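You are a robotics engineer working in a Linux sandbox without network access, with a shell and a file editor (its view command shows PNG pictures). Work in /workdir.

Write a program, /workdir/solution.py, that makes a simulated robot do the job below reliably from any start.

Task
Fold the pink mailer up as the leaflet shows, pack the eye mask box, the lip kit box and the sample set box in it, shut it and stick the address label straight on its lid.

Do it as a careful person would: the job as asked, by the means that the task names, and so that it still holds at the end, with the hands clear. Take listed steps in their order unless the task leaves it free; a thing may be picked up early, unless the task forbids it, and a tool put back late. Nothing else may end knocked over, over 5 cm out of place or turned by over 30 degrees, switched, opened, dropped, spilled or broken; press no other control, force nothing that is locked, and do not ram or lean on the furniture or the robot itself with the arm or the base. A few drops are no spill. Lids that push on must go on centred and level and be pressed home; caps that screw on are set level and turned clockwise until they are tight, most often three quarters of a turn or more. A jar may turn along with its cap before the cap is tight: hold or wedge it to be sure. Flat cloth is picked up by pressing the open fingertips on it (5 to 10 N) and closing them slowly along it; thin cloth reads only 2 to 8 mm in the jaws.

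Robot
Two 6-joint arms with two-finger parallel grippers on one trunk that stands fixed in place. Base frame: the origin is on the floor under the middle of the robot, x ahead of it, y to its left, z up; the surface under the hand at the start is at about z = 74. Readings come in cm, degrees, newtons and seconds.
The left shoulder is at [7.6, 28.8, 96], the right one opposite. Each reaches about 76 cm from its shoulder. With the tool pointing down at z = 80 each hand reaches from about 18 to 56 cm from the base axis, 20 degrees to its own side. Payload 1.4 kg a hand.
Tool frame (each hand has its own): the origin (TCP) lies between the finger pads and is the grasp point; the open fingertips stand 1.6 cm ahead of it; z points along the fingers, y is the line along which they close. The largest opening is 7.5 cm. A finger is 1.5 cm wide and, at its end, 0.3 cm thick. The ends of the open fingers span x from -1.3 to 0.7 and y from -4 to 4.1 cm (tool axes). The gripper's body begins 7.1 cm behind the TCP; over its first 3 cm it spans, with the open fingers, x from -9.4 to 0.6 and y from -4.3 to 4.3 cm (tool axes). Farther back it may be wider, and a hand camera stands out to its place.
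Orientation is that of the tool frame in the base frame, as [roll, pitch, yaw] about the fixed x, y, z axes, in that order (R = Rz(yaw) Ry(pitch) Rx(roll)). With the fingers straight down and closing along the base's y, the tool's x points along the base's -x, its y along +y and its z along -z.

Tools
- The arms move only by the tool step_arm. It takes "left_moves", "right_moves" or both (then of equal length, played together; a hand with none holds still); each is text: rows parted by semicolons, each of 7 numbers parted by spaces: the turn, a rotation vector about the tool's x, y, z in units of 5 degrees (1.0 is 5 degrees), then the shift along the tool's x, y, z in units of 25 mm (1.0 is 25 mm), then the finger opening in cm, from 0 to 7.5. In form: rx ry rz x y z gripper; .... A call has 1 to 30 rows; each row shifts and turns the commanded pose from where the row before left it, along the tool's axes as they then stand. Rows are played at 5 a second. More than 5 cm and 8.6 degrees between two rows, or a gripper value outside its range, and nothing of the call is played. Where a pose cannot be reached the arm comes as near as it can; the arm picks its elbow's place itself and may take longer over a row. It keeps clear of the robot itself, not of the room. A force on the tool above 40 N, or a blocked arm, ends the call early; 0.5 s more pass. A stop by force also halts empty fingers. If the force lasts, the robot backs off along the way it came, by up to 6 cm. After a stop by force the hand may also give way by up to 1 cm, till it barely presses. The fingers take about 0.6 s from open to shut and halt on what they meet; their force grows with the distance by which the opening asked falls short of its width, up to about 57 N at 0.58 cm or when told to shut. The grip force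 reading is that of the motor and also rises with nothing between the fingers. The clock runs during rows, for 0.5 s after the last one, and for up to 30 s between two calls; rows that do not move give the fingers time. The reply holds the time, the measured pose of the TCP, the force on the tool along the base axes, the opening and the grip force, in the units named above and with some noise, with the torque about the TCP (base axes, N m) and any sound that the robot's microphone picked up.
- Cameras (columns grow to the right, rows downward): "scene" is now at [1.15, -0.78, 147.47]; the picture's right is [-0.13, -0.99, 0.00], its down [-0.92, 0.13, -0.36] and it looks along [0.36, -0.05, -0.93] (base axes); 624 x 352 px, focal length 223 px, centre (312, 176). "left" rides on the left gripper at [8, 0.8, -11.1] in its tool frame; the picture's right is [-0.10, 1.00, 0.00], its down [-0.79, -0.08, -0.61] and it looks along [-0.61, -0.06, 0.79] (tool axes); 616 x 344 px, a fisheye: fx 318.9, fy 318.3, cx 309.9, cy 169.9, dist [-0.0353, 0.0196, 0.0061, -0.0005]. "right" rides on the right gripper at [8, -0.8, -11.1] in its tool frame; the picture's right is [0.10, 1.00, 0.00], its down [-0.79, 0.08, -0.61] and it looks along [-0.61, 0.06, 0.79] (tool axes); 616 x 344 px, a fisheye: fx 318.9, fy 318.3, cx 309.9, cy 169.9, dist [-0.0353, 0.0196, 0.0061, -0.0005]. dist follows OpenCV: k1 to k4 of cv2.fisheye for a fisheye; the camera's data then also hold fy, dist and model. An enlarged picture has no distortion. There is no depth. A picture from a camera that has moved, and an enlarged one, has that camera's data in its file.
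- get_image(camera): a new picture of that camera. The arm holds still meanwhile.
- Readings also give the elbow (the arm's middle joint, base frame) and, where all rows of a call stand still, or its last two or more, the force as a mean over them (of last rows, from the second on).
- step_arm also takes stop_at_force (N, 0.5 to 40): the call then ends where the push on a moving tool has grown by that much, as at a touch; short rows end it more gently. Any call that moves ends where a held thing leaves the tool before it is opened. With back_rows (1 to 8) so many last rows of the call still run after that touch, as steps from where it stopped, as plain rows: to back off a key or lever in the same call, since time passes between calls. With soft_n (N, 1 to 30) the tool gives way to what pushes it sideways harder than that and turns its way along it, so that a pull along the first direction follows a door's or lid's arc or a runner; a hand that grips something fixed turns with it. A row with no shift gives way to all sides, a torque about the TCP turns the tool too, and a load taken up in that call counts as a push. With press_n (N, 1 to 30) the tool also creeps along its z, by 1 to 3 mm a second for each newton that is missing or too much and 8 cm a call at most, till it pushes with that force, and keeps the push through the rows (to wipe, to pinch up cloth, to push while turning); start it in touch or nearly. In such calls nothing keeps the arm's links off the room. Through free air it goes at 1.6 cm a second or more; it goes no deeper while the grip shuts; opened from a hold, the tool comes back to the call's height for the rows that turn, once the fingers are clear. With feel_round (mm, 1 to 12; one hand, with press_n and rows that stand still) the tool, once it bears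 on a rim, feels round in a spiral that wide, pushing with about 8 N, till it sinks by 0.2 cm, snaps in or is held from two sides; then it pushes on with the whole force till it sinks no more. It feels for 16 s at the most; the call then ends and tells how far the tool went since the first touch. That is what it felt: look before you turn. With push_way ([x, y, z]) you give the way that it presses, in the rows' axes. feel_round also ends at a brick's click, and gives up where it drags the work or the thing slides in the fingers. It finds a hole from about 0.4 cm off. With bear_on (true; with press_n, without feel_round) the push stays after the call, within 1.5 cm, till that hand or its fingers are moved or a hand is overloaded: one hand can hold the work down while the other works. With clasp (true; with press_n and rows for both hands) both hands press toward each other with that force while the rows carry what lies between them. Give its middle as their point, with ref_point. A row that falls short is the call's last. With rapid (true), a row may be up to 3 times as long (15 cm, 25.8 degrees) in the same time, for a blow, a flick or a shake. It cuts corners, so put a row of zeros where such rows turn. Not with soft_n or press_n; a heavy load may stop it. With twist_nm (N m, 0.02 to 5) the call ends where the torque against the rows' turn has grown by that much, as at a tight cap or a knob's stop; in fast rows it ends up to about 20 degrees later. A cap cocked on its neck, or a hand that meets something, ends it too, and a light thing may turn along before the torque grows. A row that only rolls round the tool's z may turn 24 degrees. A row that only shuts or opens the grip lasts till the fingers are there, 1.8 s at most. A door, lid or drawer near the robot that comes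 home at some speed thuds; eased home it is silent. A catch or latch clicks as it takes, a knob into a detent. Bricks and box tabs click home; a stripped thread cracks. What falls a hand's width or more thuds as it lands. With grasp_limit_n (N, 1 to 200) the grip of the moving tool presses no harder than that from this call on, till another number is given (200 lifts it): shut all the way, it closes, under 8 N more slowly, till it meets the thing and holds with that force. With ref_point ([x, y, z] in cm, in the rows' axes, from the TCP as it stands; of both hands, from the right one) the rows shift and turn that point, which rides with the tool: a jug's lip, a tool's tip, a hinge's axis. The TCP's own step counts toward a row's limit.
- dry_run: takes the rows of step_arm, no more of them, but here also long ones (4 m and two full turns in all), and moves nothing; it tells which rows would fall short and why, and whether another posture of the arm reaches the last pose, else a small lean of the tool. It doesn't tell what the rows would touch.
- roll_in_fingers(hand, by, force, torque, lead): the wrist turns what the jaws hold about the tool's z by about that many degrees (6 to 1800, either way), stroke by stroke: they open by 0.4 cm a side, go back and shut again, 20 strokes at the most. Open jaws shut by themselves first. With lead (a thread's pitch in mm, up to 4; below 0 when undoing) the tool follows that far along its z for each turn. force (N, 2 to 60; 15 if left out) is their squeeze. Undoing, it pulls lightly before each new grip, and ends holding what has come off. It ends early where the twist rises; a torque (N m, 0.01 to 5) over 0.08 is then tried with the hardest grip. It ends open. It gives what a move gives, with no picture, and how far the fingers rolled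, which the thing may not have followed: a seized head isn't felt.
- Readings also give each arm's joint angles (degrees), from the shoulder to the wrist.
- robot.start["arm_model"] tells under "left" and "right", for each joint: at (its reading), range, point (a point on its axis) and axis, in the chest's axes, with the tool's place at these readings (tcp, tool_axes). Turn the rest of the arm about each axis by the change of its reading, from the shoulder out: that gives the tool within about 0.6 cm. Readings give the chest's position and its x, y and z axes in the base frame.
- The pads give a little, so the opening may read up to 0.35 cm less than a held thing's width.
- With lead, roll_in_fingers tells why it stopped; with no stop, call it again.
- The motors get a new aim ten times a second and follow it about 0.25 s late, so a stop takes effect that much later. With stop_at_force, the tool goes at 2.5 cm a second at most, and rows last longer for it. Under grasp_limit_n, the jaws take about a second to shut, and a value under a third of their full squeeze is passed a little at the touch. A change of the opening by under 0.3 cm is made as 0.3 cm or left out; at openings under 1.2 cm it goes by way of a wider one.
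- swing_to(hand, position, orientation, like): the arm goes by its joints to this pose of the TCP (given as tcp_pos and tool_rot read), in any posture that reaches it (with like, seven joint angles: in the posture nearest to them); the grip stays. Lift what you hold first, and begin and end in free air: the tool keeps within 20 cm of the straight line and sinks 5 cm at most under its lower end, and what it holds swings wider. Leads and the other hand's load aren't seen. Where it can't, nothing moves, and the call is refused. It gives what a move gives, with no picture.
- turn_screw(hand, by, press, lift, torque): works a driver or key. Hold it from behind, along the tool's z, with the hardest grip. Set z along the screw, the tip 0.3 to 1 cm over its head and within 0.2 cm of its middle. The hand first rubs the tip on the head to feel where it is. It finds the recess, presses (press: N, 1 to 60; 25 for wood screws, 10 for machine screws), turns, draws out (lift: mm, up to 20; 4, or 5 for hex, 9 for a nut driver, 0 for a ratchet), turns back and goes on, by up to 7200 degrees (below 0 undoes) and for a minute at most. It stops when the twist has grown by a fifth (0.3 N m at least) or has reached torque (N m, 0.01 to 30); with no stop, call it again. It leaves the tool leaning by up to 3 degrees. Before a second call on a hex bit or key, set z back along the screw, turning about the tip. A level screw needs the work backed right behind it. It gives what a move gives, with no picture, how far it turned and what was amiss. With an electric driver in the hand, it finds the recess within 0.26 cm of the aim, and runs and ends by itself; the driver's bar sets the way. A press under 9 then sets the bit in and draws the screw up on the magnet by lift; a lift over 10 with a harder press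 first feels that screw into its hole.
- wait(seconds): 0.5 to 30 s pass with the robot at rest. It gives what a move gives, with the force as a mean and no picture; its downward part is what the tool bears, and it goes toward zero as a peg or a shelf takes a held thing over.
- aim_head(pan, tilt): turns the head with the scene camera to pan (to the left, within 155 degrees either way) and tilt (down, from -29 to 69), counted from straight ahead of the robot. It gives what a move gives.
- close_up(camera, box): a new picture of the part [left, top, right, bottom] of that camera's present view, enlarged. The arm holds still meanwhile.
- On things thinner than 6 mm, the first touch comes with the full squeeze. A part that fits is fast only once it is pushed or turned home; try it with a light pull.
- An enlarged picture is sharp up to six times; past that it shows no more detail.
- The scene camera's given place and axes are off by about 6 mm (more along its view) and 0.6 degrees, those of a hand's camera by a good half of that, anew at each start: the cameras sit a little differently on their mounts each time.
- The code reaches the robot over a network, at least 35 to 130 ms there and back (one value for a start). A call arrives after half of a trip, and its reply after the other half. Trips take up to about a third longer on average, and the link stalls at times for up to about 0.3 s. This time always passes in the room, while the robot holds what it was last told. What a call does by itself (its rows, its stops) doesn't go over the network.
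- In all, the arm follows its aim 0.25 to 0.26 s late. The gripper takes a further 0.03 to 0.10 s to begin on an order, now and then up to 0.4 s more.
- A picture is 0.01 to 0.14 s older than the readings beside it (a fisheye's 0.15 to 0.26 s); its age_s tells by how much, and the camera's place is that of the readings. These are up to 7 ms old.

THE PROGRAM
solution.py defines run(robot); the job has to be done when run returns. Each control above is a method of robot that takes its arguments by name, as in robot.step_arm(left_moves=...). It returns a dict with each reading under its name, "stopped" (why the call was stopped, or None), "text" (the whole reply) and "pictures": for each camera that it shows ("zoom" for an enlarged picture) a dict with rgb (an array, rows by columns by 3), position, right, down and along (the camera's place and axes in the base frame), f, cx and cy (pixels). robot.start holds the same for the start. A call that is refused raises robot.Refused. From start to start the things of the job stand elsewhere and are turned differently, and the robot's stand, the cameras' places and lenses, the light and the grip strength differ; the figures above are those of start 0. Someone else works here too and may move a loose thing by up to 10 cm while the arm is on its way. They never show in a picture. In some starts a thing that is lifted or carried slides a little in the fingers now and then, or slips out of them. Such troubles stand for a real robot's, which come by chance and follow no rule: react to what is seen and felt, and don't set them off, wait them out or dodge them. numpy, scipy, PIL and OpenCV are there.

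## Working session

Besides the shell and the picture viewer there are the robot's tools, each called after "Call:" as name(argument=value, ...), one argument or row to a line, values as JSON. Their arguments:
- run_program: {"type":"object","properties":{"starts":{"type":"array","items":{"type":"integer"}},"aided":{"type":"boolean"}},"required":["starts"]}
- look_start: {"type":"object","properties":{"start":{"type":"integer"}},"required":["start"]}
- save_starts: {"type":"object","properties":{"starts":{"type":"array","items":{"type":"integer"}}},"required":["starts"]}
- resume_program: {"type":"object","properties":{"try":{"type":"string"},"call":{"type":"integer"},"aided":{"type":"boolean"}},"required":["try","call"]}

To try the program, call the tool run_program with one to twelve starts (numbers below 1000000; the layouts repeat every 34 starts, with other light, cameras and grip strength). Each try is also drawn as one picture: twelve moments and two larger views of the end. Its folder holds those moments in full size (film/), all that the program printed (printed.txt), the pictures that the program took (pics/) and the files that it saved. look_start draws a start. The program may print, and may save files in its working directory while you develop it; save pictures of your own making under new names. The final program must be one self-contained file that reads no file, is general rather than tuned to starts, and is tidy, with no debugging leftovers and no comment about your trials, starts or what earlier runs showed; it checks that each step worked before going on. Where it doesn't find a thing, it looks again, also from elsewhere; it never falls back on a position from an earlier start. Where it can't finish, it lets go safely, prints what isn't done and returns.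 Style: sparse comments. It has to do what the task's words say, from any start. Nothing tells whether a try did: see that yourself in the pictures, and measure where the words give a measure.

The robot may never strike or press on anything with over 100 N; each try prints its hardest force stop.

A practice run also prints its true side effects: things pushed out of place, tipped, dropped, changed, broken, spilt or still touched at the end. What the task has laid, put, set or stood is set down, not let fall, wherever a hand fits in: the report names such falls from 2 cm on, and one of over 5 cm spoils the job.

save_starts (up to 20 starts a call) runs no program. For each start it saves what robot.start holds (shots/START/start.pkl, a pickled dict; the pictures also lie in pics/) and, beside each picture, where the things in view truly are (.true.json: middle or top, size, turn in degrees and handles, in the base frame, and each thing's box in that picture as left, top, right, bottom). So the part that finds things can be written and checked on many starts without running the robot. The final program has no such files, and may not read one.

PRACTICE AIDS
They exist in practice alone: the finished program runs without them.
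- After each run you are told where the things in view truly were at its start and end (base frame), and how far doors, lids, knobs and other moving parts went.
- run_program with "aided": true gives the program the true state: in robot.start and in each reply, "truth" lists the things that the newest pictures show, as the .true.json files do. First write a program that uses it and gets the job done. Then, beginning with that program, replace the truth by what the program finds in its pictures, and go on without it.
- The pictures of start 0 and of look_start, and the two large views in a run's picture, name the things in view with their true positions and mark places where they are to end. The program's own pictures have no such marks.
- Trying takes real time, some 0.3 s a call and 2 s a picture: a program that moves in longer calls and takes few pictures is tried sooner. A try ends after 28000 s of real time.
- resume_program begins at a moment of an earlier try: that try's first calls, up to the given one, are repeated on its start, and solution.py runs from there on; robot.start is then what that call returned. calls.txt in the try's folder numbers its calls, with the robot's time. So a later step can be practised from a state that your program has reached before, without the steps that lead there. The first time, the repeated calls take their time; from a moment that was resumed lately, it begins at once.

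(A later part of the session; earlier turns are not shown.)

Call:
run_program(
  starts=[0,2,3,6,8,10,12,18,21,29,30,32],
  aided=true,
)

```text
start 0: the program crashed; ended at 46 s after 23 calls; force stops 0; side effects: none; picture: runs/084_start0/film.png
truly, at the start (base frame, cm): pink mailer middle [30.8, 7.3, 74.1], turned -103.0 degrees; eye mask box middle [32.4, -26.6, 74.8], turned 145.0 degrees; pink mailer inside top [31.2, 7.2, 74.3], turned -103.0 degrees; lip kit box middle [26.0, -43.5, 74.8], turned -168.0 degrees; sample set box middle [51.3, -22.8, 74.8], turned -83.0 degrees; address label middle [21.4, 38.8, 81.5], turned -83.0 degrees; pink mailer back wall middle [39.7, 5.3, 74.1], turned to -0.0 degrees (shut 90.0, open 0.0); pink mailer front wall middle [22.0, 9.2, 74.1], turned to 0.0 degrees (shut 90.0, open 0.0); pink mailer left outer wall middle [33.5, 19.5, 74.1], turned to -0.0 degrees (shut 90.0, open 0.0); pink mailer right outer wall middle [28.1, -4.9, 74.1], turned to -0.0 degrees (shut 90.0, open 0.0); pink mailer left back ear middle [42.1, 16.7, 74.1], turned to 0.0 degrees (shut 90.0, open 0.0); pink mailer right back ear middle [37.0, -6.0, 74.1], turned to 0.0 degrees (shut 90.0, open 0.0); pink mailer left front ear middle [24.7, 20.6, 74.1], turned to -0.0 degrees (shut 90.0, open 0.0); pink mailer left wall top middle [34.3, 22.9, 74.1], turned to 0.0 degrees (shut 90.0, open 0.0); pink mailer right front ear middle [19.6, -2.1, 74.1], turned to -0.0 degrees (shut 90.0, open 0.0); pink mailer lid middle [48.4, 3.4, 74.1], turned to -0.0 degrees (shut 90.0, open 0.0)
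truly, at the end (base frame, cm): pink mailer middle [30.8, 7.3, 74.1], turned -103.0 degrees; eye mask box middle [32.4, -26.6, 74.8], turned 145.0 degrees; pink mailer inside top [31.2, 7.2, 74.3], turned -103.0 degrees; lip kit box middle [26.0, -43.5, 74.8], turned -168.0 degrees; sample set box middle [51.3, -22.8, 74.8], turned -83.0 degrees; address label middle [21.4, 38.8, 81.5], turned -83.0 degrees; label feeder middle [24.9, 39.2, 77.7], turned -83.0 degrees
truly, parts that move: pink mailer back wall turns from 90 (shut) to 0 (open) degrees: -0 at the start, -0 to -0 on the way, -0 at the end; pink mailer front wall turns from 90 (shut) to 0 (open) degrees: 0 at the start, 0 to 0 on the way, 0 at the end; pink mailer left outer wall turns from 90 (shut) to 0 (open) degrees: -0 at the start, -0 to -0 on the way, -0 at the end; pink mailer right outer wall turns from 90 (shut) to 0 (open) degrees: -0 at the start, -0 to -0 on the way, -0 at the end; pink mailer left back ear turns from 90 (shut) to 0 (open) degrees: 0 at the start, 0 to 0 on the way, 0 at the end; pink mailer right back ear turns from 90 (shut) to 0 (open) degrees: 0 at the start, 0 to 0 on the way, 0 at the end; pink mailer left front ear turns from 90 (shut) to 0 (open) degrees: -0 at the start, -0 to -0 on the way, -0 at the end; pink mailer left wall top turns from 90 (shut) to 0 (open) degrees: 0 at the start, 0 to 0 on the way, 0 at the end
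[ 0.53 -0.24 -0.11] 0.1
Traceback (most recent call last):
  File "solution.py", line 1317, in run
    pickle.dump(out,open("survey.pkl","wb")); save(job,"cal")
                                              ~~~~^^^^^^^^^^^
  File "solution.py", line 1143, in save
    pickle.dump(dict(head=r.head_error,scene={k:v for k,v in r.scene.items()},m=(job.m.R,job.m.t,job.m.angles),
    ~~~~~~~~~~~^^^^^^^^^^^^^^^^^^^^^^^^^^^^^^^^^^^^^^^^^^^^^^^^^^^^^^^^^^^^^^^^^^^^^^^^^^^^^^^^^^^^^^^^^^^^^^^^
AttributeError: Can't get local object 'run.<locals>.<lambda>'

start 2: the program crashed; ended at 43 s after 23 calls; force stops 0; side effects: none; picture: runs/084_start2/film.png
truly, at the start (base frame, cm): pink mailer middle [37.9, -0.3, 74.1], turned -75.0 degrees; eye mask box middle [31.5, -22.7, 74.8], turned -128.0 degrees; pink mailer inside top [38.3, -0.2, 74.3], turned -75.0 degrees; lip kit box middle [46.1, -30.5, 74.8], turned -76.0 degrees; sample set box middle [66.7, -17.3, 74.8], turned 161.0 degrees; address label middle [47.1, 41.1, 81.5], turned -82.0 degrees; pink mailer left front ear middle [26.3, 8.7, 74.1], turned to -0.0 degrees (shut 90.0, open 0.0); pink mailer right front ear middle [32.2, -13.8, 74.1], turned to -0.0 degrees (shut 90.0, open 0.0); pink mailer left outer wall middle [34.7, 11.8, 74.1], turned to -0.0 degrees (shut 90.0, open 0.0); pink mailer left wall top middle [33.8, 15.1, 74.1], turned to 0.0 degrees (shut 90.0, open 0.0); pink mailer left inner wall middle [33.0, 18.5, 74.1], turned to 0.0 degrees (shut 90.0, open 0.0); pink mailer right outer wall middle [41.1, -12.4, 74.1], turned to -0.0 degrees (shut 90.0, open 0.0); pink mailer front wall middle [29.2, -2.6, 74.1], turned to 0.0 degrees (shut 90.0, open 0.0); pink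 mailer right wall top middle [42.0, -15.8, 74.1], turned to 0.0 degrees (shut 90.0, open 0.0); pink mailer right inner wall middle [42.8, -19.1, 74.1], turned to 0.0 degrees (shut 90.0, open 0.0); pink mailer left back ear middle [43.6, 13.2, 74.1], turned to 0.0 degrees (shut 90.0, open 0.0)
truly, at the end (base frame, cm): pink mailer middle [37.9, -0.3, 74.1], turned -75.0 degrees; eye mask box middle [31.5, -22.7, 74.8], turned -128.0 degrees; pink mailer inside top [38.3, -0.2, 74.3], turned -75.0 degrees; lip kit box middle [46.1, -30.5, 74.8], turned -76.0 degrees; sample set box middle [66.7, -17.3, 74.8], turned 161.0 degrees; address label middle [47.1, 41.1, 81.5], turned -82.0 degrees
truly, parts that move: pink mailer left front ear turns from 90 (shut) to 0 (open) degrees: -0 at the start, -0 to -0 on the way, -0 at the end; pink mailer right front ear turns from 90 (shut) to 0 (open) degrees: -0 at the start, -0 to -0 on the way, -0 at the end; pink mailer left outer wall turns from 90 (shut) to 0 (open) degrees: -0 at the start, -0 to -0 on the way, -0 at the end; pink mailer left wall top turns from 90 (shut) to 0 (open) degrees: 0 at the start, 0 to 0 on the way, 0 at the end; pink mailer left inner wall turns from 90 (shut) to 0 (open) degrees: 0 at the start, 0 to 0 on the way, 0 at the end; pink mailer right outer wall turns from 90 (shut) to 0 (open) degrees: -0 at the start, -0 to -0 on the way, -0 at the end; pink mailer front wall turns from 90 (shut) to 0 (open) degrees: 0 at the start, 0 to 0 on the way, 0 at the end; pink mailer right wall top turns from 90 (shut) to 0 (open) degrees: 0 at the start, 0 to 0 on the way, 0 at the end
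[ 0.27 -0.11 -0.11] -0.2
Traceback (most recent call last):
  File "solution.py", line 1317, in run
    pickle.dump(out,open("survey.pkl","wb")); save(job,"cal")
                                              ~~~~^^^^^^^^^^^
  File "solution.py", line 1143, in save
    pickle.dump(dict(head=r.head_error,scene={k:v for k,v in r.scene.items()},m=(job.m.R,job.m.t,job.m.angles),
    ~~~~~~~~~~~^^^^^^^^^^^^^^^^^^^^^^^^^^^^^^^^^^^^^^^^^^^^^^^^^^^^^^^^^^^^^^^^^^^^^^^^^^^^^^^^^^^^^^^^^^^^^^^^
AttributeError: Can't get local object 'run.<locals>.<lambda>'

start 3: the program crashed; ended at 43 s after 23 calls; force stops 0; side effects: none; picture: runs/084_start3/film.png
truly, at the start (base frame, cm): pink mailer middle [41.5, 2.6, 74.1], turned 124.0 degrees; eye mask box middle [24.2, -31.2, 74.8], turned 8.0 degrees; pink mailer inside top [41.2, 2.4, 74.3], turned 124.0 degrees; lip kit box middle [45.0, -27.3, 74.8], turned -180.0 degrees; sample set box middle [55.2, -24.7, 74.8], turned -53.0 degrees; address label middle [29.7, 32.4, 81.5], turned -87.0 degrees; pink mailer right back ear middle [27.7, 7.4, 74.1], turned to 0.0 degrees (shut 90.0, open 0.0); pink mailer left lid wing middle [32.3, -16.1, 74.1], turned to 0.0 degrees (shut 90.0, open 0.0); pink mailer right lid wing middle [20.7, 1.5, 74.1], turned to 0.0 degrees (shut 90.0, open 0.0); pink mailer right outer wall middle [34.6, 13.1, 74.1], turned to -0.0 degrees (shut 90.0, open 0.0); pink mailer right wall top middle [32.7, 16.0, 74.1], turned to 0.0 degrees (shut 90.0, open 0.0); pink mailer right inner wall middle [30.8, 18.8, 74.1], turned to 0.0 degrees (shut 90.0, open 0.0); pink mailer back wall middle [34.0, -2.4, 74.1], turned to -0.0 degrees (shut 90.0, open 0.0); pink mailer left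 back ear middle [40.5, -12.0, 74.1], turned to 0.0 degrees (shut 90.0, open 0.0); pink mailer lid middle [26.5, -7.3, 74.1], turned to -0.0 degrees (shut 90.0, open 0.0); pink mailer tuck flap middle [19.4, -12.0, 74.1], turned to -0.0 degrees (shut 90.0, open 0.0)
truly, at the end (base frame, cm): pink mailer middle [41.5, 2.6, 74.1], turned 124.0 degrees; eye mask box middle [24.2, -31.2, 74.8], turned 8.0 degrees; pink mailer inside top [41.2, 2.4, 74.3], turned 124.0 degrees; lip kit box middle [45.0, -27.3, 74.8], turned -180.0 degrees; sample set box middle [55.2, -24.7, 74.8], turned -53.0 degrees; address label middle [29.7, 32.4, 81.5], turned -87.0 degrees; label feeder middle [33.3, 32.7, 77.7], turned -87.0 degrees
truly, parts that move: pink mailer right back ear turns from 90 (shut) to 0 (open) degrees: 0 at the start, 0 to 0 on the way, 0 at the end; pink mailer left lid wing turns from 90 (shut) to 0 (open) degrees: 0 at the start, 0 to 0 on the way, 0 at the end; pink mailer right lid wing turns from 90 (shut) to 0 (open) degrees: 0 at the start, 0 to 0 on the way, 0 at the end; pink mailer right outer wall turns from 90 (shut) to 0 (open) degrees: -0 at the start, -0 to -0 on the way, -0 at the end; pink mailer right wall top turns from 90 (shut) to 0 (open) degrees: 0 at the start, 0 to 0 on the way, 0 at the end; pink mailer right inner wall turns from 90 (shut) to 0 (open) degrees: 0 at the start, 0 to 0 on the way, 0 at the end; pink mailer back wall turns from 90 (shut) to 0 (open) degrees: -0 at the start, -0 to -0 on the way, -0 at the end; pink mailer left back ear turns from 90 (shut) to 0 (open) degrees: 0 at the start, 0 to 0 on the way, 0 at the end
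[-0.91  0.22 -0.09] -0.0
Traceback (most recent call last):
  File "solution.py", line 1317, in run
    pickle.dump(out,open("survey.pkl","wb")); save(job,"cal")
                                              ~~~~^^^^^^^^^^^
  File "solution.py", line 1143, in save
    pickle.dump(dict(head=r.head_error,scene={k:v for k,v in r.scene.items()},m=(job.m.R,job.m.t,job.m.angles),
    ~~~~~~~~~~~^^^^^^^^^^^^^^^^^^^^^^^^^^^^^^^^^^^^^^^^^^^^^^^^^^^^^^^^^^^^^^^^^^^^^^^^^^^^^^^^^^^^^^^^^^^^^^^^
AttributeError: Can't get local object 'run.<locals>.<lambda>'

start 6: the program crashed; ended at 43 s after 23 calls; force stops 0; side effects: none; picture: runs/084_start6/film.png
truly, at the start (base frame, cm): pink mailer middle [23.9, 6.5, 74.1], turned -94.0 degrees; eye mask box middle [40.1, -33.2, 74.8], turned -136.0 degrees; pink mailer inside top [24.3, 6.4, 74.3], turned -94.0 degrees; lip kit box middle [24.3, -38.7, 74.8], turned -130.0 degrees; sample set box middle [33.4, -16.1, 74.8], turned 48.0 degrees; address label middle [30.5, 43.0, 81.5], turned -116.0 degrees; pink mailer left back ear middle [33.6, 17.4, 74.1], turned to 0.0 degrees (shut 90.0, open 0.0); pink mailer back wall middle [32.9, 5.8, 74.1], turned to -0.0 degrees (shut 90.0, open 0.0); pink mailer left outer wall middle [24.7, 18.9, 74.1], turned to -0.0 degrees (shut 90.0, open 0.0); pink mailer left wall top middle [25.0, 22.4, 74.1], turned to 0.0 degrees (shut 90.0, open 0.0); pink mailer left lid wing middle [42.6, 15.7, 74.1], turned to 0.0 degrees (shut 90.0, open 0.0); pink mailer lid middle [41.8, 5.2, 74.1], turned to -0.0 degrees (shut 90.0, open 0.0); pink mailer left inner wall middle [25.2, 25.8, 74.1], turned to 0.0 degrees (shut 90.0, open 0.0); pink mailer left front ear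 middle [15.8, 18.7, 74.1], turned to -0.0 degrees (shut 90.0, open 0.0); pink mailer front wall middle [14.9, 7.1, 74.1], turned to -0.0 degrees (shut 90.0, open 0.0); pink mailer right back ear middle [32.0, -5.7, 74.1], turned to 0.0 degrees (shut 90.0, open 0.0)
truly, at the end (base frame, cm): pink mailer middle [23.9, 6.5, 74.1], turned -94.0 degrees; eye mask box middle [40.1, -33.2, 74.8], turned -136.0 degrees; pink mailer inside top [24.3, 6.4, 74.3], turned -94.0 degrees; lip kit box middle [24.3, -38.7, 74.8], turned -130.0 degrees; sample set box middle [33.4, -16.1, 74.8], turned 48.0 degrees; address label middle [30.5, 43.0, 81.5], turned -116.0 degrees; label feeder middle [33.7, 41.5, 77.7], turned -116.0 degrees
truly, parts that move: pink mailer left back ear turns from 90 (shut) to 0 (open) degrees: 0 at the start, 0 to 0 on the way, 0 at the end; pink mailer back wall turns from 90 (shut) to 0 (open) degrees: -0 at the start, -0 to -0 on the way, -0 at the end; pink mailer left outer wall turns from 90 (shut) to 0 (open) degrees: -0 at the start, -0 to -0 on the way, -0 at the end; pink mailer left wall top turns from 90 (shut) to 0 (open) degrees: 0 at the start, 0 to 0 on the way, 0 at the end; pink mailer left lid wing turns from 90 (shut) to 0 (open) degrees: 0 at the start, 0 to 0 on the way, 0 at the end; pink mailer lid turns from 90 (shut) to 0 (open) degrees: -0 at the start, -0 to -0 on the way, -0 at the end; pink mailer left inner wall turns from 90 (shut) to 0 (open) degrees: 0 at the start, 0 to 0 on the way, 0 at the end; pink mailer left front ear turns from 90 (shut) to 0 (open) degrees: -0 at the start, -0 to -0 on the way, -0 at the end
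[-0.88 -0.23 -0.09] -0.2
Traceback (most recent call last):
  File "solution.py", line 1317, in run
    pickle.dump(out,open("survey.pkl","wb")); save(job,"cal")
                                              ~~~~^^^^^^^^^^^
  File "solution.py", line 1143, in save
    pickle.dump(dict(head=r.head_error,scene={k:v for k,v in r.scene.items()},m=(job.m.R,job.m.t,job.m.angles),
    ~~~~~~~~~~~^^^^^^^^^^^^^^^^^^^^^^^^^^^^^^^^^^^^^^^^^^^^^^^^^^^^^^^^^^^^^^^^^^^^^^^^^^^^^^^^^^^^^^^^^^^^^^^^
AttributeError: Can't get local object 'run.<locals>.<lambda>'

start 8: the program crashed; ended at 46 s after 23 calls; force stops 0; side effects: none; picture: runs/084_start8/film.png
truly, at the start (base frame, cm): pink mailer middle [46.8, -4.6, 74.1], turned -7.0 degrees; eye mask box middle [30.7, -37.2, 74.8], turned -133.0 degrees; pink mailer inside top [46.9, -4.2, 74.3], turned -7.0 degrees; lip kit box middle [44.9, -32.1, 74.8], turned 125.0 degrees; sample set box middle [34.8, -22.1, 74.8], turned 162.0 degrees; address label middle [37.2, 43.9, 81.5], turned -91.0 degrees; pink mailer left back ear middle [36.3, 5.5, 74.1], turned to 0.0 degrees (shut 90.0, open 0.0); pink mailer left inner wall middle [27.6, -2.4, 74.1], turned to 0.0 degrees (shut 90.0, open 0.0); pink mailer left wall top middle [31.0, -2.8, 74.1], turned to 0.0 degrees (shut 90.0, open 0.0); pink mailer left outer wall middle [34.4, -3.2, 74.1], turned to -0.0 degrees (shut 90.0, open 0.0); pink mailer left lid wing middle [38.4, 14.5, 74.1], turned to 0.0 degrees (shut 90.0, open 0.0); pink mailer left front ear middle [34.3, -12.2, 74.1], turned to -0.0 degrees (shut 90.0, open 0.0); pink mailer front wall middle [45.8, -13.6, 74.1], turned to 0.0 degrees (shut 90.0, open 0.0); pink mailer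 back wall middle [47.9, 4.4, 74.1], turned to -0.0 degrees (shut 90.0, open 0.0); pink mailer lid middle [48.9, 13.2, 74.1], turned to -0.0 degrees (shut 90.0, open 0.0); pink mailer tuck flap middle [49.9, 21.7, 74.1], turned to -0.0 degrees (shut 90.0, open 0.0)
truly, at the end (base frame, cm): pink mailer middle [46.8, -4.6, 74.1], turned -7.0 degrees; eye mask box middle [30.7, -37.2, 74.8], turned -133.0 degrees; pink mailer inside top [46.9, -4.2, 74.3], turned -7.0 degrees; lip kit box middle [44.9, -32.1, 74.8], turned 125.0 degrees; sample set box middle [34.8, -22.1, 74.8], turned 162.0 degrees; address label middle [37.2, 43.9, 81.5], turned -91.0 degrees; label feeder middle [40.7, 43.9, 77.7], turned -91.0 degrees
truly, parts that move: pink mailer left back ear turns from 90 (shut) to 0 (open) degrees: 0 at the start, 0 to 0 on the way, 0 at the end; pink mailer left inner wall turns from 90 (shut) to 0 (open) degrees: 0 at the start, 0 to 0 on the way, 0 at the end; pink mailer left wall top turns from 90 (shut) to 0 (open) degrees: 0 at the start, 0 to 0 on the way, 0 at the end; pink mailer left outer wall turns from 90 (shut) to 0 (open) degrees: -0 at the start, -0 to -0 on the way, -0 at the end; pink mailer left lid wing turns from 90 (shut) to 0 (open) degrees: 0 at the start, 0 to 0 on the way, 0 at the end; pink mailer left front ear turns from 90 (shut) to 0 (open) degrees: -0 at the start, -0 to -0 on the way, -0 at the end; pink mailer front wall turns from 90 (shut) to 0 (open) degrees: 0 at the start, 0 to 0 on the way, 0 at the end; pink mailer back wall turns from 90 (shut) to 0 (open) degrees: -0 at the start, -0 to -0 on the way, -0 at the end
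[-1.37  0.23 -0.09] 1.2
Traceback (most recent call last):
  File "solution.py", line 1317, in run
    pickle.dump(out,open("survey.pkl","wb")); save(job,"cal")
                                              ~~~~^^^^^^^^^^^
  File "solution.py", line 1143, in save
    pickle.dump(dict(head=r.head_error,scene={k:v for k,v in r.scene.items()},m=(job.m.R,job.m.t,job.m.angles),
    ~~~~~~~~~~~^^^^^^^^^^^^^^^^^^^^^^^^^^^^^^^^^^^^^^^^^^^^^^^^^^^^^^^^^^^^^^^^^^^^^^^^^^^^^^^^^^^^^^^^^^^^^^^^
AttributeError: Can't get local object 'run.<locals>.<lambda>'

start 10: the program crashed; ended at 33 s after 22 calls; force stops 0; side effects: none; picture: runs/084_start10/film.png
truly, at the start (base frame, cm): pink mailer middle [34.0, 19.6, 74.1], turned -98.0 degrees; eye mask box middle [31.1, -13.4, 74.8], turned 109.0 degrees; pink mailer inside top [34.4, 19.6, 74.3], turned -98.0 degrees; lip kit box middle [32.4, -26.3, 74.8], turned -60.0 degrees; sample set box middle [54.7, -2.1, 74.8], turned 85.0 degrees; address label middle [34.7, 56.2, 81.5], turned -57.0 degrees; pink mailer left front ear middle [26.9, 32.4, 74.1], turned to -0.0 degrees (shut 90.0, open 0.0); pink mailer front wall middle [25.1, 20.9, 74.1], turned to -0.0 degrees (shut 90.0, open 0.0); pink mailer right inner wall middle [31.1, 0.4, 74.1], turned to 0.0 degrees (shut 90.0, open 0.0); pink mailer left outer wall middle [35.8, 32.0, 74.1], turned to -0.0 degrees (shut 90.0, open 0.0); pink mailer right wall top middle [31.6, 3.8, 74.1], turned to 0.0 degrees (shut 90.0, open 0.0); pink mailer left wall top middle [36.3, 35.4, 74.1], turned to 0.0 degrees (shut 90.0, open 0.0); pink mailer right outer wall middle [32.1, 7.2, 74.1], turned to -0.0 degrees (shut 90.0, open 0.0); pink mailer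 left inner wall middle [36.8, 38.8, 74.1], turned to 0.0 degrees (shut 90.0, open 0.0); pink mailer right front ear middle [23.4, 9.4, 74.1], turned to -0.0 degrees (shut 90.0, open 0.0); pink mailer left back ear middle [44.5, 29.8, 74.1], turned to 0.0 degrees (shut 90.0, open 0.0)
truly, at the end (base frame, cm): pink mailer middle [34.0, 19.6, 74.1], turned -98.0 degrees; eye mask box middle [31.1, -13.4, 74.8], turned 109.0 degrees; pink mailer inside top [34.4, 19.6, 74.3], turned -98.0 degrees; lip kit box middle [32.4, -26.3, 74.8], turned -60.0 degrees; sample set box middle [54.7, -2.1, 74.8], turned 85.0 degrees; address label middle [34.7, 56.2, 81.5], turned -57.0 degrees; label feeder middle [37.7, 58.1, 77.7], turned -57.0 degrees; pink mailer left front ear middle [26.9, 32.4, 74.1], turned to -0.0 degrees (shut 90.0, open 0.0); pink mailer left inner wall middle [36.8, 38.8, 74.1], turned to 0.0 degrees (shut 90.0, open 0.0)
truly, parts that move: pink mailer left front ear turns from 90 (shut) to 0 (open) degrees: -0 at the start, -0 to -0 on the way, -0 at the end; pink mailer front wall turns from 90 (shut) to 0 (open) degrees: -0 at the start, -0 to -0 on the way, -0 at the end; pink mailer right inner wall turns from 90 (shut) to 0 (open) degrees: 0 at the start, 0 to 0 on the way, 0 at the end; pink mailer left outer wall turns from 90 (shut) to 0 (open) degrees: -0 at the start, -0 to -0 on the way, -0 at the end; pink mailer right wall top turns from 90 (shut) to 0 (open) degrees: 0 at the start, 0 to 0 on the way, 0 at the end; pink mailer left wall top turns from 90 (shut) to 0 (open) degrees: 0 at the start, 0 to 0 on the way, 0 at the end; pink mailer right outer wall turns from 90 (shut) to 0 (open) degrees: -0 at the start, -0 to -0 on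 the way, -0 at the end; pink mailer left inner wall turns from 90 (shut) to 0 (open) degrees: 0 at the start, 0 to 0 on the way, 0 at the end
   NOTE 10 right hand out of reach, approached as far as the arm can: row 11 (row 11: the arm would meet the robot's body; short by 2.1 cm and 5.0 degrees)
   NOTE 12 right hand out of reach, approached as far as the arm can: row 1 (row 1: the arm would meet the robot's body; short by 1.4 cm and 8.0 degrees)
[-0.35 -0.14 -0.09] -0.2
Traceback (most recent call last):
  File "solution.py", line 1317, in run
    pickle.dump(out,open("survey.pkl","wb")); save(job,"cal")
                                              ~~~~^^^^^^^^^^^
  File "solution.py", line 1143, in save
    pickle.dump(dict(head=r.head_error,scene={k:v for k,v in r.scene.items()},m=(job.m.R,job.m.t,job.m.angles),
    ~~~~~~~~~~~^^^^^^^^^^^^^^^^^^^^^^^^^^^^^^^^^^^^^^^^^^^^^^^^^^^^^^^^^^^^^^^^^^^^^^^^^^^^^^^^^^^^^^^^^^^^^^^^
AttributeError: Can't get local object 'run.<locals>.<lambda>'

start 12: the program crashed; ended at 43 s after 23 calls; force stops 0; side effects: none; picture: runs/084_start12/film.png
truly, at the start (base frame, cm): pink mailer middle [38.6, 5.5, 74.1], turned -127.0 degrees; eye mask box middle [31.8, -35.0, 74.8], turned -57.0 degrees; pink mailer inside top [38.9, 5.2, 74.3], turned -127.0 degrees; lip kit box middle [45.5, -26.2, 74.8], turned 126.0 degrees; sample set box middle [32.3, -23.3, 74.8], turned -89.0 degrees; address label middle [23.9, 45.1, 81.5], turned -78.0 degrees; pink mailer front wall middle [31.4, 10.9, 74.1], turned to 0.0 degrees (shut 90.0, open 0.0); pink mailer right front ear middle [24.5, 1.5, 74.1], turned to -0.0 degrees (shut 90.0, open 0.0); pink mailer right outer wall middle [31.1, -4.5, 74.1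], turned to -0.0 degrees (shut 90.0, open 0.0); pink mailer left front ear middle [38.5, 20.1, 74.1], turned to -0.0 degrees (shut 90.0, open 0.0); pink mailer left outer wall middle [46.1, 15.5, 74.1], turned to -0.0 degrees (shut 90.0, open 0.0); pink mailer back wall middle [45.8, 0.0, 74.1], turned to -0.0 degrees (shut 90.0, open 0.0); pink mailer right wall top middle [29.0, -7.3, 74.1], turned to 0.0 degrees (shut 90.0, open 0.0); pink mailer left wall top middle [48.2, 18.2, 74.1], turned to 0.0 degrees (shut 90.0, open 0.0); pink mailer right back ear middle [38.7, -9.2, 74.1], turned to 0.0 degrees (shut 90.0, open 0.0); pink mailer right inner wall middle [26.9, -10.0, 74.1], turned to 0.0 degrees (shut 90.0, open 0.0)
truly, at the end (base frame, cm): pink mailer middle [38.6, 5.5, 74.1], turned -127.0 degrees; eye mask box middle [31.8, -35.0, 74.8], turned -57.0 degrees; pink mailer inside top [38.9, 5.2, 74.3], turned -127.0 degrees; lip kit box middle [45.5, -26.2, 74.8], turned 126.0 degrees; sample set box middle [32.3, -23.3, 74.8], turned -89.0 degrees; address label middle [23.9, 45.1, 81.5], turned -78.0 degrees; label feeder middle [27.3, 45.8, 77.7], turned -78.0 degrees
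truly, parts that move: pink mailer front wall turns from 90 (shut) to 0 (open) degrees: 0 at the start, 0 to 0 on the way, 0 at the end; pink mailer right front ear turns from 90 (shut) to 0 (open) degrees: -0 at the start, -0 to -0 on the way, -0 at the end; pink mailer right outer wall turns from 90 (shut) to 0 (open) degrees: -0 at the start, -0 to -0 on the way, -0 at the end; pink mailer left front ear turns from 90 (shut) to 0 (open) degrees: -0 at the start, -0 to -0 on the way, -0 at the end; pink mailer left outer wall turns from 90 (shut) to 0 (open) degrees: -0 at the start, -0 to -0 on the way, -0 at the end; pink mailer back wall turns from 90 (shut) to 0 (open) degrees: -0 at the start, -0 to -0 on the way, -0 at the end; pink mailer right wall top turns from 90 (shut) to 0 (open) degrees: 0 at the start, 0 to 0 on the way, 0 at the end; pink mailer left wall top turns from 90 (shut) to 0 (open) degrees: 0 at the start, 0 to 0 on the way, 0 at the end
[-0.7  -0.54 -0.1 ] 0.2
Traceback (most recent call last):
  File "solution.py", line 1317, in run
    pickle.dump(out,open("survey.pkl","wb")); save(job,"cal")
                                              ~~~~^^^^^^^^^^^
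  File "solution.py", line 1143, in save
    pickle.dump(dict(head=r.head_error,scene={k:v for k,v in r.scene.items()},m=(job.m.R,job.m.t,job.m.angles),
    ~~~~~~~~~~~^^^^^^^^^^^^^^^^^^^^^^^^^^^^^^^^^^^^^^^^^^^^^^^^^^^^^^^^^^^^^^^^^^^^^^^^^^^^^^^^^^^^^^^^^^^^^^^^
AttributeError: Can't get local object 'run.<locals>.<lambda>'

start 18: the program crashed; ended at 46 s after 23 calls; force stops 0; side effects: none; picture: runs/084_start18/film.png
truly, at the start (base frame, cm): pink mailer middle [34.5, -5.0, 74.1], turned -96.0 degrees; eye mask box middle [49.4, -32.0, 74.8], turned 175.0 degrees; pink mailer inside top [34.9, -5.0, 74.3], turned -96.0 degrees; lip kit box middle [35.8, -50.4, 74.8], turned 131.0 degrees; sample set box middle [28.0, -38.1, 74.8], turned 145.0 degrees; address label middle [29.2, 32.2, 81.5], turned -53.0 degrees; pink mailer right inner wall middle [32.6, -24.3, 74.1], turned to 0.0 degrees (shut 90.0, open 0.0); pink mailer front wall middle [25.5, -4.1, 74.1], turned to 0.0 degrees (shut 90.0, open 0.0); pink mailer left front ear middle [26.7, 7.4, 74.1], turned to -0.0 degrees (shut 90.0, open 0.0); pink mailer right wall top middle [32.9, -20.9, 74.1], turned to 0.0 degrees (shut 90.0, open 0.0); pink mailer left outer wall middle [35.7, 7.5, 74.1], turned to -0.0 degrees (shut 90.0, open 0.0); pink mailer right outer wall middle [33.3, -17.4, 74.1], turned to -0.0 degrees (shut 90.0, open 0.0); pink mailer left wall top middle [36.0, 10.9, 74.1], turned to 0.0 degrees (shut 90.0, open 0.0); pink mailer right front ear middle [24.5, -15.7, 74.1], turned to -0.0 degrees (shut 90.0, open 0.0); pink mailer left inner wall middle [36.3, 14.3, 74.1], turned to 0.0 degrees (shut 90.0, open 0.0); pink mailer right back ear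 middle [42.2, -17.4, 74.1], turned to 0.0 degrees (shut 90.0, open 0.0)
truly, at the end (base frame, cm): pink mailer middle [34.5, -5.0, 74.1], turned -96.0 degrees; eye mask box middle [49.4, -32.0, 74.8], turned 175.0 degrees; pink mailer inside top [34.9, -5.0, 74.3], turned -96.0 degrees; lip kit box middle [35.8, -50.4, 74.8], turned 131.0 degrees; sample set box middle [28.0, -38.1, 74.8], turned 145.0 degrees; address label middle [29.2, 32.2, 81.5], turned -53.0 degrees; label feeder middle [32.0, 34.3, 77.7], turned -53.0 degrees
truly, parts that move: pink mailer right inner wall turns from 90 (shut) to 0 (open) degrees: 0 at the start, 0 to 0 on the way, 0 at the end; pink mailer front wall turns from 90 (shut) to 0 (open) degrees: 0 at the start, 0 to 0 on the way, 0 at the end; pink mailer left front ear turns from 90 (shut) to 0 (open) degrees: -0 at the start, -0 to -0 on the way, -0 at the end; pink mailer right wall top turns from 90 (shut) to 0 (open) degrees: 0 at the start, 0 to 0 on the way, 0 at the end; pink mailer left outer wall turns from 90 (shut) to 0 (open) degrees: -0 at the start, -0 to -0 on the way, -0 at the end; pink mailer right outer wall turns from 90 (shut) to 0 (open) degrees: -0 at the start, -0 to -0 on the way, -0 at the end; pink mailer left wall top turns from 90 (shut) to 0 (open) degrees: 0 at the start, 0 to 0 on the way, 0 at the end; pink mailer right front ear turns from 90 (shut) to 0 (open) degrees: -0 at the start, -0 to -0 on the way, -0 at the end
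[ 0.01  0.18 -0.09] 0.8
Traceback (most recent call last):
  File "solution.py", line 1317, in run
    pickle.dump(out,open("survey.pkl","wb")); save(job,"cal")
                                              ~~~~^^^^^^^^^^^
  File "solution.py", line 1143, in save
    pickle.dump(dict(head=r.head_error,scene={k:v for k,v in r.scene.items()},m=(job.m.R,job.m.t,job.m.angles),
    ~~~~~~~~~~~^^^^^^^^^^^^^^^^^^^^^^^^^^^^^^^^^^^^^^^^^^^^^^^^^^^^^^^^^^^^^^^^^^^^^^^^^^^^^^^^^^^^^^^^^^^^^^^^
AttributeError: Can't get local object 'run.<locals>.<lambda>'

start 21: the program crashed; ended at 43 s after 23 calls; force stops 0; side effects: none; picture: runs/084_start21/film.png
truly, at the start (base frame, cm): pink mailer middle [40.5, -7.6, 74.1], turned -91.0 degrees; eye mask box middle [44.8, -42.8, 74.8], turned -47.0 degrees; pink mailer inside top [40.9, -7.6, 74.3], turned -91.0 degrees; lip kit box middle [52.1, -28.2, 74.8], turned -44.0 degrees; sample set box middle [62.6, -27.4, 74.8], turned -10.0 degrees; address label middle [47.4, 30.6, 81.5], turned -76.0 degrees; pink mailer left front ear middle [31.9, 4.2, 74.1], turned to -0.0 degrees (shut 90.0, open 0.0); pink mailer front wall middle [31.5, -7.4, 74.1], turned to -0.0 degrees (shut 90.0, open 0.0); pink mailer left outer wall middle [40.8, 4.9, 74.1], turned to -0.0 degrees (shut 90.0, open 0.0); pink mailer left wall top middle [40.9, 8.4, 74.1], turned to 0.0 degrees (shut 90.0, open 0.0); pink mailer left inner wall middle [41.0, 11.8, 74.1], turned to 0.0 degrees (shut 90.0, open 0.0); pink mailer left back ear middle [49.7, 3.8, 74.1], turned to 0.0 degrees (shut 90.0, open 0.0); pink mailer right front ear middle [31.3, -19.0, 74.1], turned to -0.0 degrees (shut 90.0, open 0.0); pink mailer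 back wall middle [49.6, -7.8, 74.1], turned to -0.0 degrees (shut 90.0, open 0.0); pink mailer right outer wall middle [40.2, -20.1, 74.1], turned to -0.0 degrees (shut 90.0, open 0.0); pink mailer right wall top middle [40.1, -23.6, 74.1], turned to 0.0 degrees (shut 90.0, open 0.0)
truly, at the end (base frame, cm): pink mailer middle [40.5, -7.6, 74.1], turned -91.0 degrees; eye mask box middle [44.8, -42.8, 74.8], turned -47.0 degrees; pink mailer inside top [40.9, -7.6, 74.3], turned -91.0 degrees; lip kit box middle [52.1, -28.2, 74.8], turned -44.0 degrees; sample set box middle [62.6, -27.4, 74.8], turned -10.0 degrees; address label middle [47.4, 30.6, 81.5], turned -76.0 degrees
truly, parts that move: pink mailer left front ear turns from 90 (shut) to 0 (open) degrees: -0 at the start, -0 to -0 on the way, -0 at the end; pink mailer front wall turns from 90 (shut) to 0 (open) degrees: -0 at the start, -0 to -0 on the way, -0 at the end; pink mailer left outer wall turns from 90 (shut) to 0 (open) degrees: -0 at the start, -0 to -0 on the way, -0 at the end; pink mailer left wall top turns from 90 (shut) to 0 (open) degrees: 0 at the start, 0 to 0 on the way, 0 at the end; pink mailer left inner wall turns from 90 (shut) to 0 (open) degrees: 0 at the start, 0 to 0 on the way, 0 at the end; pink mailer left back ear turns from 90 (shut) to 0 (open) degrees: 0 at the start, 0 to 0 on the way, 0 at the end; pink mailer right front ear turns from 90 (shut) to 0 (open) degrees: -0 at the start, -0 to -0 on the way, -0 at the end; pink mailer back wall turns from 90 (shut) to 0 (open) degrees: -0 at the start, -0 to -0 on the way, -0 at the end
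[-0.85 -0.09 -0.08] -0.6
Traceback (most recent call last):
  File "solution.py", line 1317, in run
    pickle.dump(out,open("survey.pkl","wb")); save(job,"cal")
                                              ~~~~^^^^^^^^^^^
  File "solution.py", line 1143, in save
    pickle.dump(dict(head=r.head_error,scene={k:v for k,v in r.scene.items()},m=(job.m.R,job.m.t,job.m.angles),
    ~~~~~~~~~~~^^^^^^^^^^^^^^^^^^^^^^^^^^^^^^^^^^^^^^^^^^^^^^^^^^^^^^^^^^^^^^^^^^^^^^^^^^^^^^^^^^^^^^^^^^^^^^^^
AttributeError: Can't get local object 'run.<locals>.<lambda>'

start 29: the program crashed; ended at 35 s after 22 calls; force stops 0; side effects: none; picture: runs/084_start29/film.png
truly, at the start (base frame, cm): pink mailer middle [28.2, 21.7, 74.1], turned -104.0 degrees; eye mask box middle [25.2, -15.1, 74.8], turned -15.0 degrees; pink mailer inside top [28.6, 21.6, 74.3], turned -104.0 degrees; lip kit box middle [52.2, -25.3, 74.8], turned 41.0 degrees; sample set box middle [41.1, -11.9, 74.8], turned -42.0 degrees; address label middle [28.1, 56.1, 81.5], turned -119.0 degrees; pink mailer right inner wall middle [23.4, 2.9, 74.1], turned to 0.0 degrees (shut 90.0, open 0.0); pink mailer back wall middle [37.0, 19.4, 74.1], turned to -0.0 degrees (shut 90.0, open 0.0); pink mailer right wall top middle [24.3, 6.2, 74.1], turned to 0.0 degrees (shut 90.0, open 0.0); pink mailer right outer wall middle [25.1, 9.6, 74.1], turned to -0.0 degrees (shut 90.0, open 0.0); pink mailer left back ear middle [39.7, 30.7, 74.1], turned to 0.0 degrees (shut 90.0, open 0.0); pink mailer left outer wall middle [31.3, 33.8, 74.1], turned to -0.0 degrees (shut 90.0, open 0.0); pink mailer right back ear middle [34.0, 8.2, 74.1], turned to 0.0 degrees (shut 90.0, open 0.0); pink mailer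 front wall middle [19.4, 23.9, 74.1], turned to 0.0 degrees (shut 90.0, open 0.0); pink mailer left wall top middle [32.1, 37.2, 74.1], turned to 0.0 degrees (shut 90.0, open 0.0); pink mailer lid middle [45.6, 17.3, 74.1], turned to -0.0 degrees (shut 90.0, open 0.0)
truly, at the end (base frame, cm): pink mailer middle [28.2, 21.7, 74.1], turned -104.0 degrees; eye mask box middle [25.2, -15.1, 74.8], turned -15.0 degrees; pink mailer inside top [28.6, 21.6, 74.3], turned -104.0 degrees; lip kit box middle [52.2, -25.3, 74.8], turned 41.0 degrees; sample set box middle [41.1, -11.9, 74.8], turned -42.0 degrees; address label middle [28.1, 56.1, 81.5], turned -119.0 degrees; label feeder middle [31.2, 54.3, 77.7], turned -119.0 degrees; pink mailer left front ear middle [22.4, 35.1, 74.1], turned to -0.0 degrees (shut 90.0, open 0.0); pink mailer left inner wall middle [33.0, 40.5, 74.1], turned to 0.0 degrees (shut 90.0, open 0.0); pink mailer left wall top middle [32.1, 37.2, 74.1], turned to 0.0 degrees (shut 90.0, open 0.0); pink mailer left outer wall middle [31.3, 33.8, 74.1], turned to -0.0 degrees (shut 90.0, open 0.0)
truly, parts that move: pink mailer right inner wall turns from 90 (shut) to 0 (open) degrees: 0 at the start, 0 to 0 on the way, 0 at the end; pink mailer back wall turns from 90 (shut) to 0 (open) degrees: -0 at the start, -0 to -0 on the way, -0 at the end; pink mailer right wall top turns from 90 (shut) to 0 (open) degrees: 0 at the start, 0 to 0 on the way, 0 at the end; pink mailer right outer wall turns from 90 (shut) to 0 (open) degrees: -0 at the start, -0 to -0 on the way, -0 at the end; pink mailer left back ear turns from 90 (shut) to 0 (open) degrees: 0 at the start, 0 to 0 on the way, 0 at the end; pink mailer left outer wall turns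 from 90 (shut) to 0 (open) degrees: -0 at the start, -0 to -0 on the way, -0 at the end; pink mailer right back ear turns from 90 (shut) to 0 (open) degrees: 0 at the start, 0 to 0 on the way, 0 at the end; pink mailer front wall turns from 90 (shut) to 0 (open) degrees: 0 at the start, 0 to 0 on the way, 0 at the end
   NOTE 10 right hand out of reach, approached as far as the arm can: row 10 (row 10: the arm would meet the robot's body; short by 2.6 cm and 6.0 degrees)
[ 0.41 -0.08 -0.1 ] 0.3
Traceback (most recent call last):
  File "solution.py", line 1317, in run
    pickle.dump(out,open("survey.pkl","wb")); save(job,"cal")
                                              ~~~~^^^^^^^^^^^
  File "solution.py", line 1143, in save
    pickle.dump(dict(head=r.head_error,scene={k:v for k,v in r.scene.items()},m=(job.m.R,job.m.t,job.m.angles),
    ~~~~~~~~~~~^^^^^^^^^^^^^^^^^^^^^^^^^^^^^^^^^^^^^^^^^^^^^^^^^^^^^^^^^^^^^^^^^^^^^^^^^^^^^^^^^^^^^^^^^^^^^^^^
AttributeError: Can't get local object 'run.<locals>.<lambda>'

start 30: the program crashed; ended at 44 s after 23 calls; force stops 0; side effects: none; picture: runs/084_start30/film.png
truly, at the start (base frame, cm): pink mailer middle [39.9, 2.8, 74.1], turned -101.0 degrees; eye mask box middle [63.2, -18.2, 74.8], turned 13.0 degrees; pink mailer inside top [40.3, 2.7, 74.3], turned -101.0 degrees; lip kit box middle [62.4, -37.7, 74.8], turned 35.0 degrees; sample set box middle [52.5, -30.5, 74.8], turned -93.0 degrees; address label middle [48.7, 35.8, 81.5], turned -64.0 degrees; pink mailer front wall middle [31.0, 4.5, 74.1], turned to 0.0 degrees (shut 90.0, open 0.0); pink mailer right front ear middle [28.9, -6.9, 74.1], turned to -0.0 degrees (shut 90.0, open 0.0); pink mailer left front ear middle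 [33.4, 15.9, 74.1], turned to -0.0 degrees (shut 90.0, open 0.0); pink mailer right outer wall middle [37.4, -9.5, 74.1], turned to -0.0 degrees (shut 90.0, open 0.0); pink mailer left outer wall middle [42.3, 15.0, 74.1], turned to -0.0 degrees (shut 90.0, open 0.0); pink mailer right wall top middle [36.8, -12.9, 74.1], turned to 0.0 degrees (shut 90.0, open 0.0); pink mailer left wall top middle [43.0, 18.4, 74.1], turned to 0.0 degrees (shut 90.0, open 0.0); pink mailer back wall middle [48.8, 1.0, 74.1], turned to -0.0 degrees (shut 90.0, open 0.0); pink mailer right inner wall middle [36.1, -16.3, 74.1], turned to 0.0 degrees (shut 90.0, open 0.0); pink mailer left inner wall middle [43.7, 21.8, 74.1], turned to 0.0 degrees (shut 90.0, open 0.0)
truly, at the end (base frame, cm): pink mailer middle [39.9, 2.8, 74.1], turned -101.0 degrees; eye mask box middle [63.2, -18.2, 74.8], turned 13.0 degrees; pink mailer inside top [40.3, 2.7, 74.3], turned -101.0 degrees; lip kit box middle [62.4, -37.7, 74.8], turned 35.0 degrees; sample set box middle [52.5, -30.5, 74.8], turned -93.0 degrees; address label middle [48.7, 35.8, 81.5], turned -64.0 degrees
truly, parts that move: pink mailer front wall turns from 90 (shut) to 0 (open) degrees: 0 at the start, 0 to 0 on the way, 0 at the end; pink mailer right front ear turns from 90 (shut) to 0 (open) degrees: -0 at the start, -0 to -0 on the way, -0 at the end; pink mailer left front ear turns from 90 (shut) to 0 (open) degrees: -0 at the start, -0 to -0 on the way, -0 at the end; pink mailer right outer wall turns from 90 (shut) to 0 (open) degrees: -0 at the start, -0 to -0 on the way, -0 at the end; pink mailer left outer wall turns from 90 (shut) to 0 (open) degrees: -0 at the start, -0 to -0 on the way, -0 at the end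; pink mailer right wall top turns from 90 (shut) to 0 (open) degrees: 0 at the start, 0 to 0 on the way, 0 at the end; pink mailer left wall top turns from 90 (shut) to 0 (open) degrees: 0 at the start, 0 to 0 on the way, 0 at the end; pink mailer back wall turns from 90 (shut) to 0 (open) degrees: -0 at the start, -0 to -0 on the way, -0 at the end
[-0.49 -0.42 -0.09] -0.5
Traceback (most recent call last):
  File "solution.py", line 1317, in run
    pickle.dump(out,open("survey.pkl","wb")); save(job,"cal")
                                              ~~~~^^^^^^^^^^^
  File "solution.py", line 1143, in save
    pickle.dump(dict(head=r.head_error,scene={k:v for k,v in r.scene.items()},m=(job.m.R,job.m.t,job.m.angles),
    ~~~~~~~~~~~^^^^^^^^^^^^^^^^^^^^^^^^^^^^^^^^^^^^^^^^^^^^^^^^^^^^^^^^^^^^^^^^^^^^^^^^^^^^^^^^^^^^^^^^^^^^^^^^
AttributeError: Can't get local object 'run.<locals>.<lambda>'

start 32: the program crashed; ended at 34 s after 25 calls; force stops 0; side effects: none; picture: runs/084_start32/film.png
truly, at the start (base frame, cm): pink mailer middle [38.5, -10.3, 74.1], turned 4.0 degrees; eye mask box middle [30.5, -40.9, 74.8], turned 5.0 degrees; pink mailer inside top [38.5, -9.9, 74.3], turned 4.0 degrees; lip kit box middle [49.1, -29.9, 74.8], turned -54.0 degrees; sample set box middle [35.2, -30.5, 74.8], turned 167.0 degrees; address label middle [31.6, 38.2, 81.5], turned -90.0 degrees; pink mailer left back ear middle [26.3, -2.2, 74.1], turned to 0.0 degrees (shut 90.0, open 0.0); pink mailer left lid wing middle [26.7, 6.9, 74.1], turned to 0.0 degrees (shut 90.0, open 0.0); pink mailer back wall middle [37.9, -1.3, 74.1], turned to -0.0 degrees (shut 90.0, open 0.0); pink mailer lid middle [37.2, 7.6, 74.1], turned to -0.0 degrees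 (shut 90.0, open 0.0); pink mailer left outer wall middle [26.0, -11.2, 74.1], turned to -0.0 degrees (shut 90.0, open 0.0); pink mailer left wall top middle [22.6, -11.4, 74.1], turned to 0.0 degrees (shut 90.0, open 0.0); pink mailer left inner wall middle [19.1, -11.7, 74.1], turned to 0.0 degrees (shut 90.0, open 0.0); pink mailer tuck flap middle [36.6, 16.1, 74.1], turned to -0.0 degrees (shut 90.0, open 0.0); pink mailer left front ear middle [27.5, -20.0, 74.1], turned to -0.0 degrees (shut 90.0, open 0.0); pink mailer right lid wing middle [47.7, 8.4, 74.1], turned to 0.0 degrees (shut 90.0, open 0.0)
truly, at the end (base frame, cm): pink mailer middle [38.5, -10.3, 74.1], turned 4.0 degrees; eye mask box middle [30.5, -40.9, 74.8], turned 5.0 degrees; pink mailer inside top [38.5, -9.9, 74.3], turned 4.0 degrees; lip kit box middle [49.1, -29.9, 74.8], turned -54.0 degrees; sample set box middle [35.2, -30.5, 74.8], turned 167.0 degrees; address label middle [31.6, 38.2, 81.5], turned -90.0 degrees; label feeder middle [35.1, 38.2, 77.7], turned -90.0 degrees
truly, parts that move: pink mailer left back ear turns from 90 (shut) to 0 (open) degrees: 0 at the start, 0 to 0 on the way, 0 at the end; pink mailer left lid wing turns from 90 (shut) to 0 (open) degrees: 0 at the start, 0 to 0 on the way, 0 at the end; pink mailer back wall turns from 90 (shut) to 0 (open) degrees: -0 at the start, -0 to -0 on the way, -0 at the end; pink mailer lid turns from 90 (shut) to 0 (open) degrees: -0 at the start, -0 to -0 on the way, -0 at the end; pink mailer left outer wall turns from 90 (shut) to 0 (open) degrees: -0 at the start, -0 to -0 on the way, -0 at the end; pink mailer left wall top turns from 90 (shut) to 0 (open) degrees: 0 at the start, 0 to 0 on the way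, 0 at the end; pink mailer left inner wall turns from 90 (shut) to 0 (open) degrees: 0 at the start, 0 to 0 on the way, 0 at the end; pink mailer tuck flap turns from 90 (shut) to 0 (open) degrees: -0 at the start, -0 to -0 on the way, -0 at the end
   NOTE 10 right hand out of reach, approached as far as the arm can: row 8 (row 8: the arm would meet the robot's body; short by 0.7 cm and 1.0 degrees)
   NOTE 18 left hand out of reach, approached as far as the arm can: row 8 (row 8: the arm would meet the robot's body; short by 0.8 cm and 2.0 degrees)
[-0.55 -0.06 -0.1 ] -0.2
Traceback (most recent call last):
  File "solution.py", line 1317, in run
    pickle.dump(out,open("survey.pkl","wb")); save(job,"cal")
                                              ~~~~^^^^^^^^^^^
  File "solution.py", line 1143, in save
    pickle.dump(dict(head=r.head_error,scene={k:v for k,v in r.scene.items()},m=(job.m.R,job.m.t,job.m.angles),
    ~~~~~~~~~~~^^^^^^^^^^^^^^^^^^^^^^^^^^^^^^^^^^^^^^^^^^^^^^^^^^^^^^^^^^^^^^^^^^^^^^^^^^^^^^^^^^^^^^^^^^^^^^^^
AttributeError: Can't get local object 'run.<locals>.<lambda>'
```

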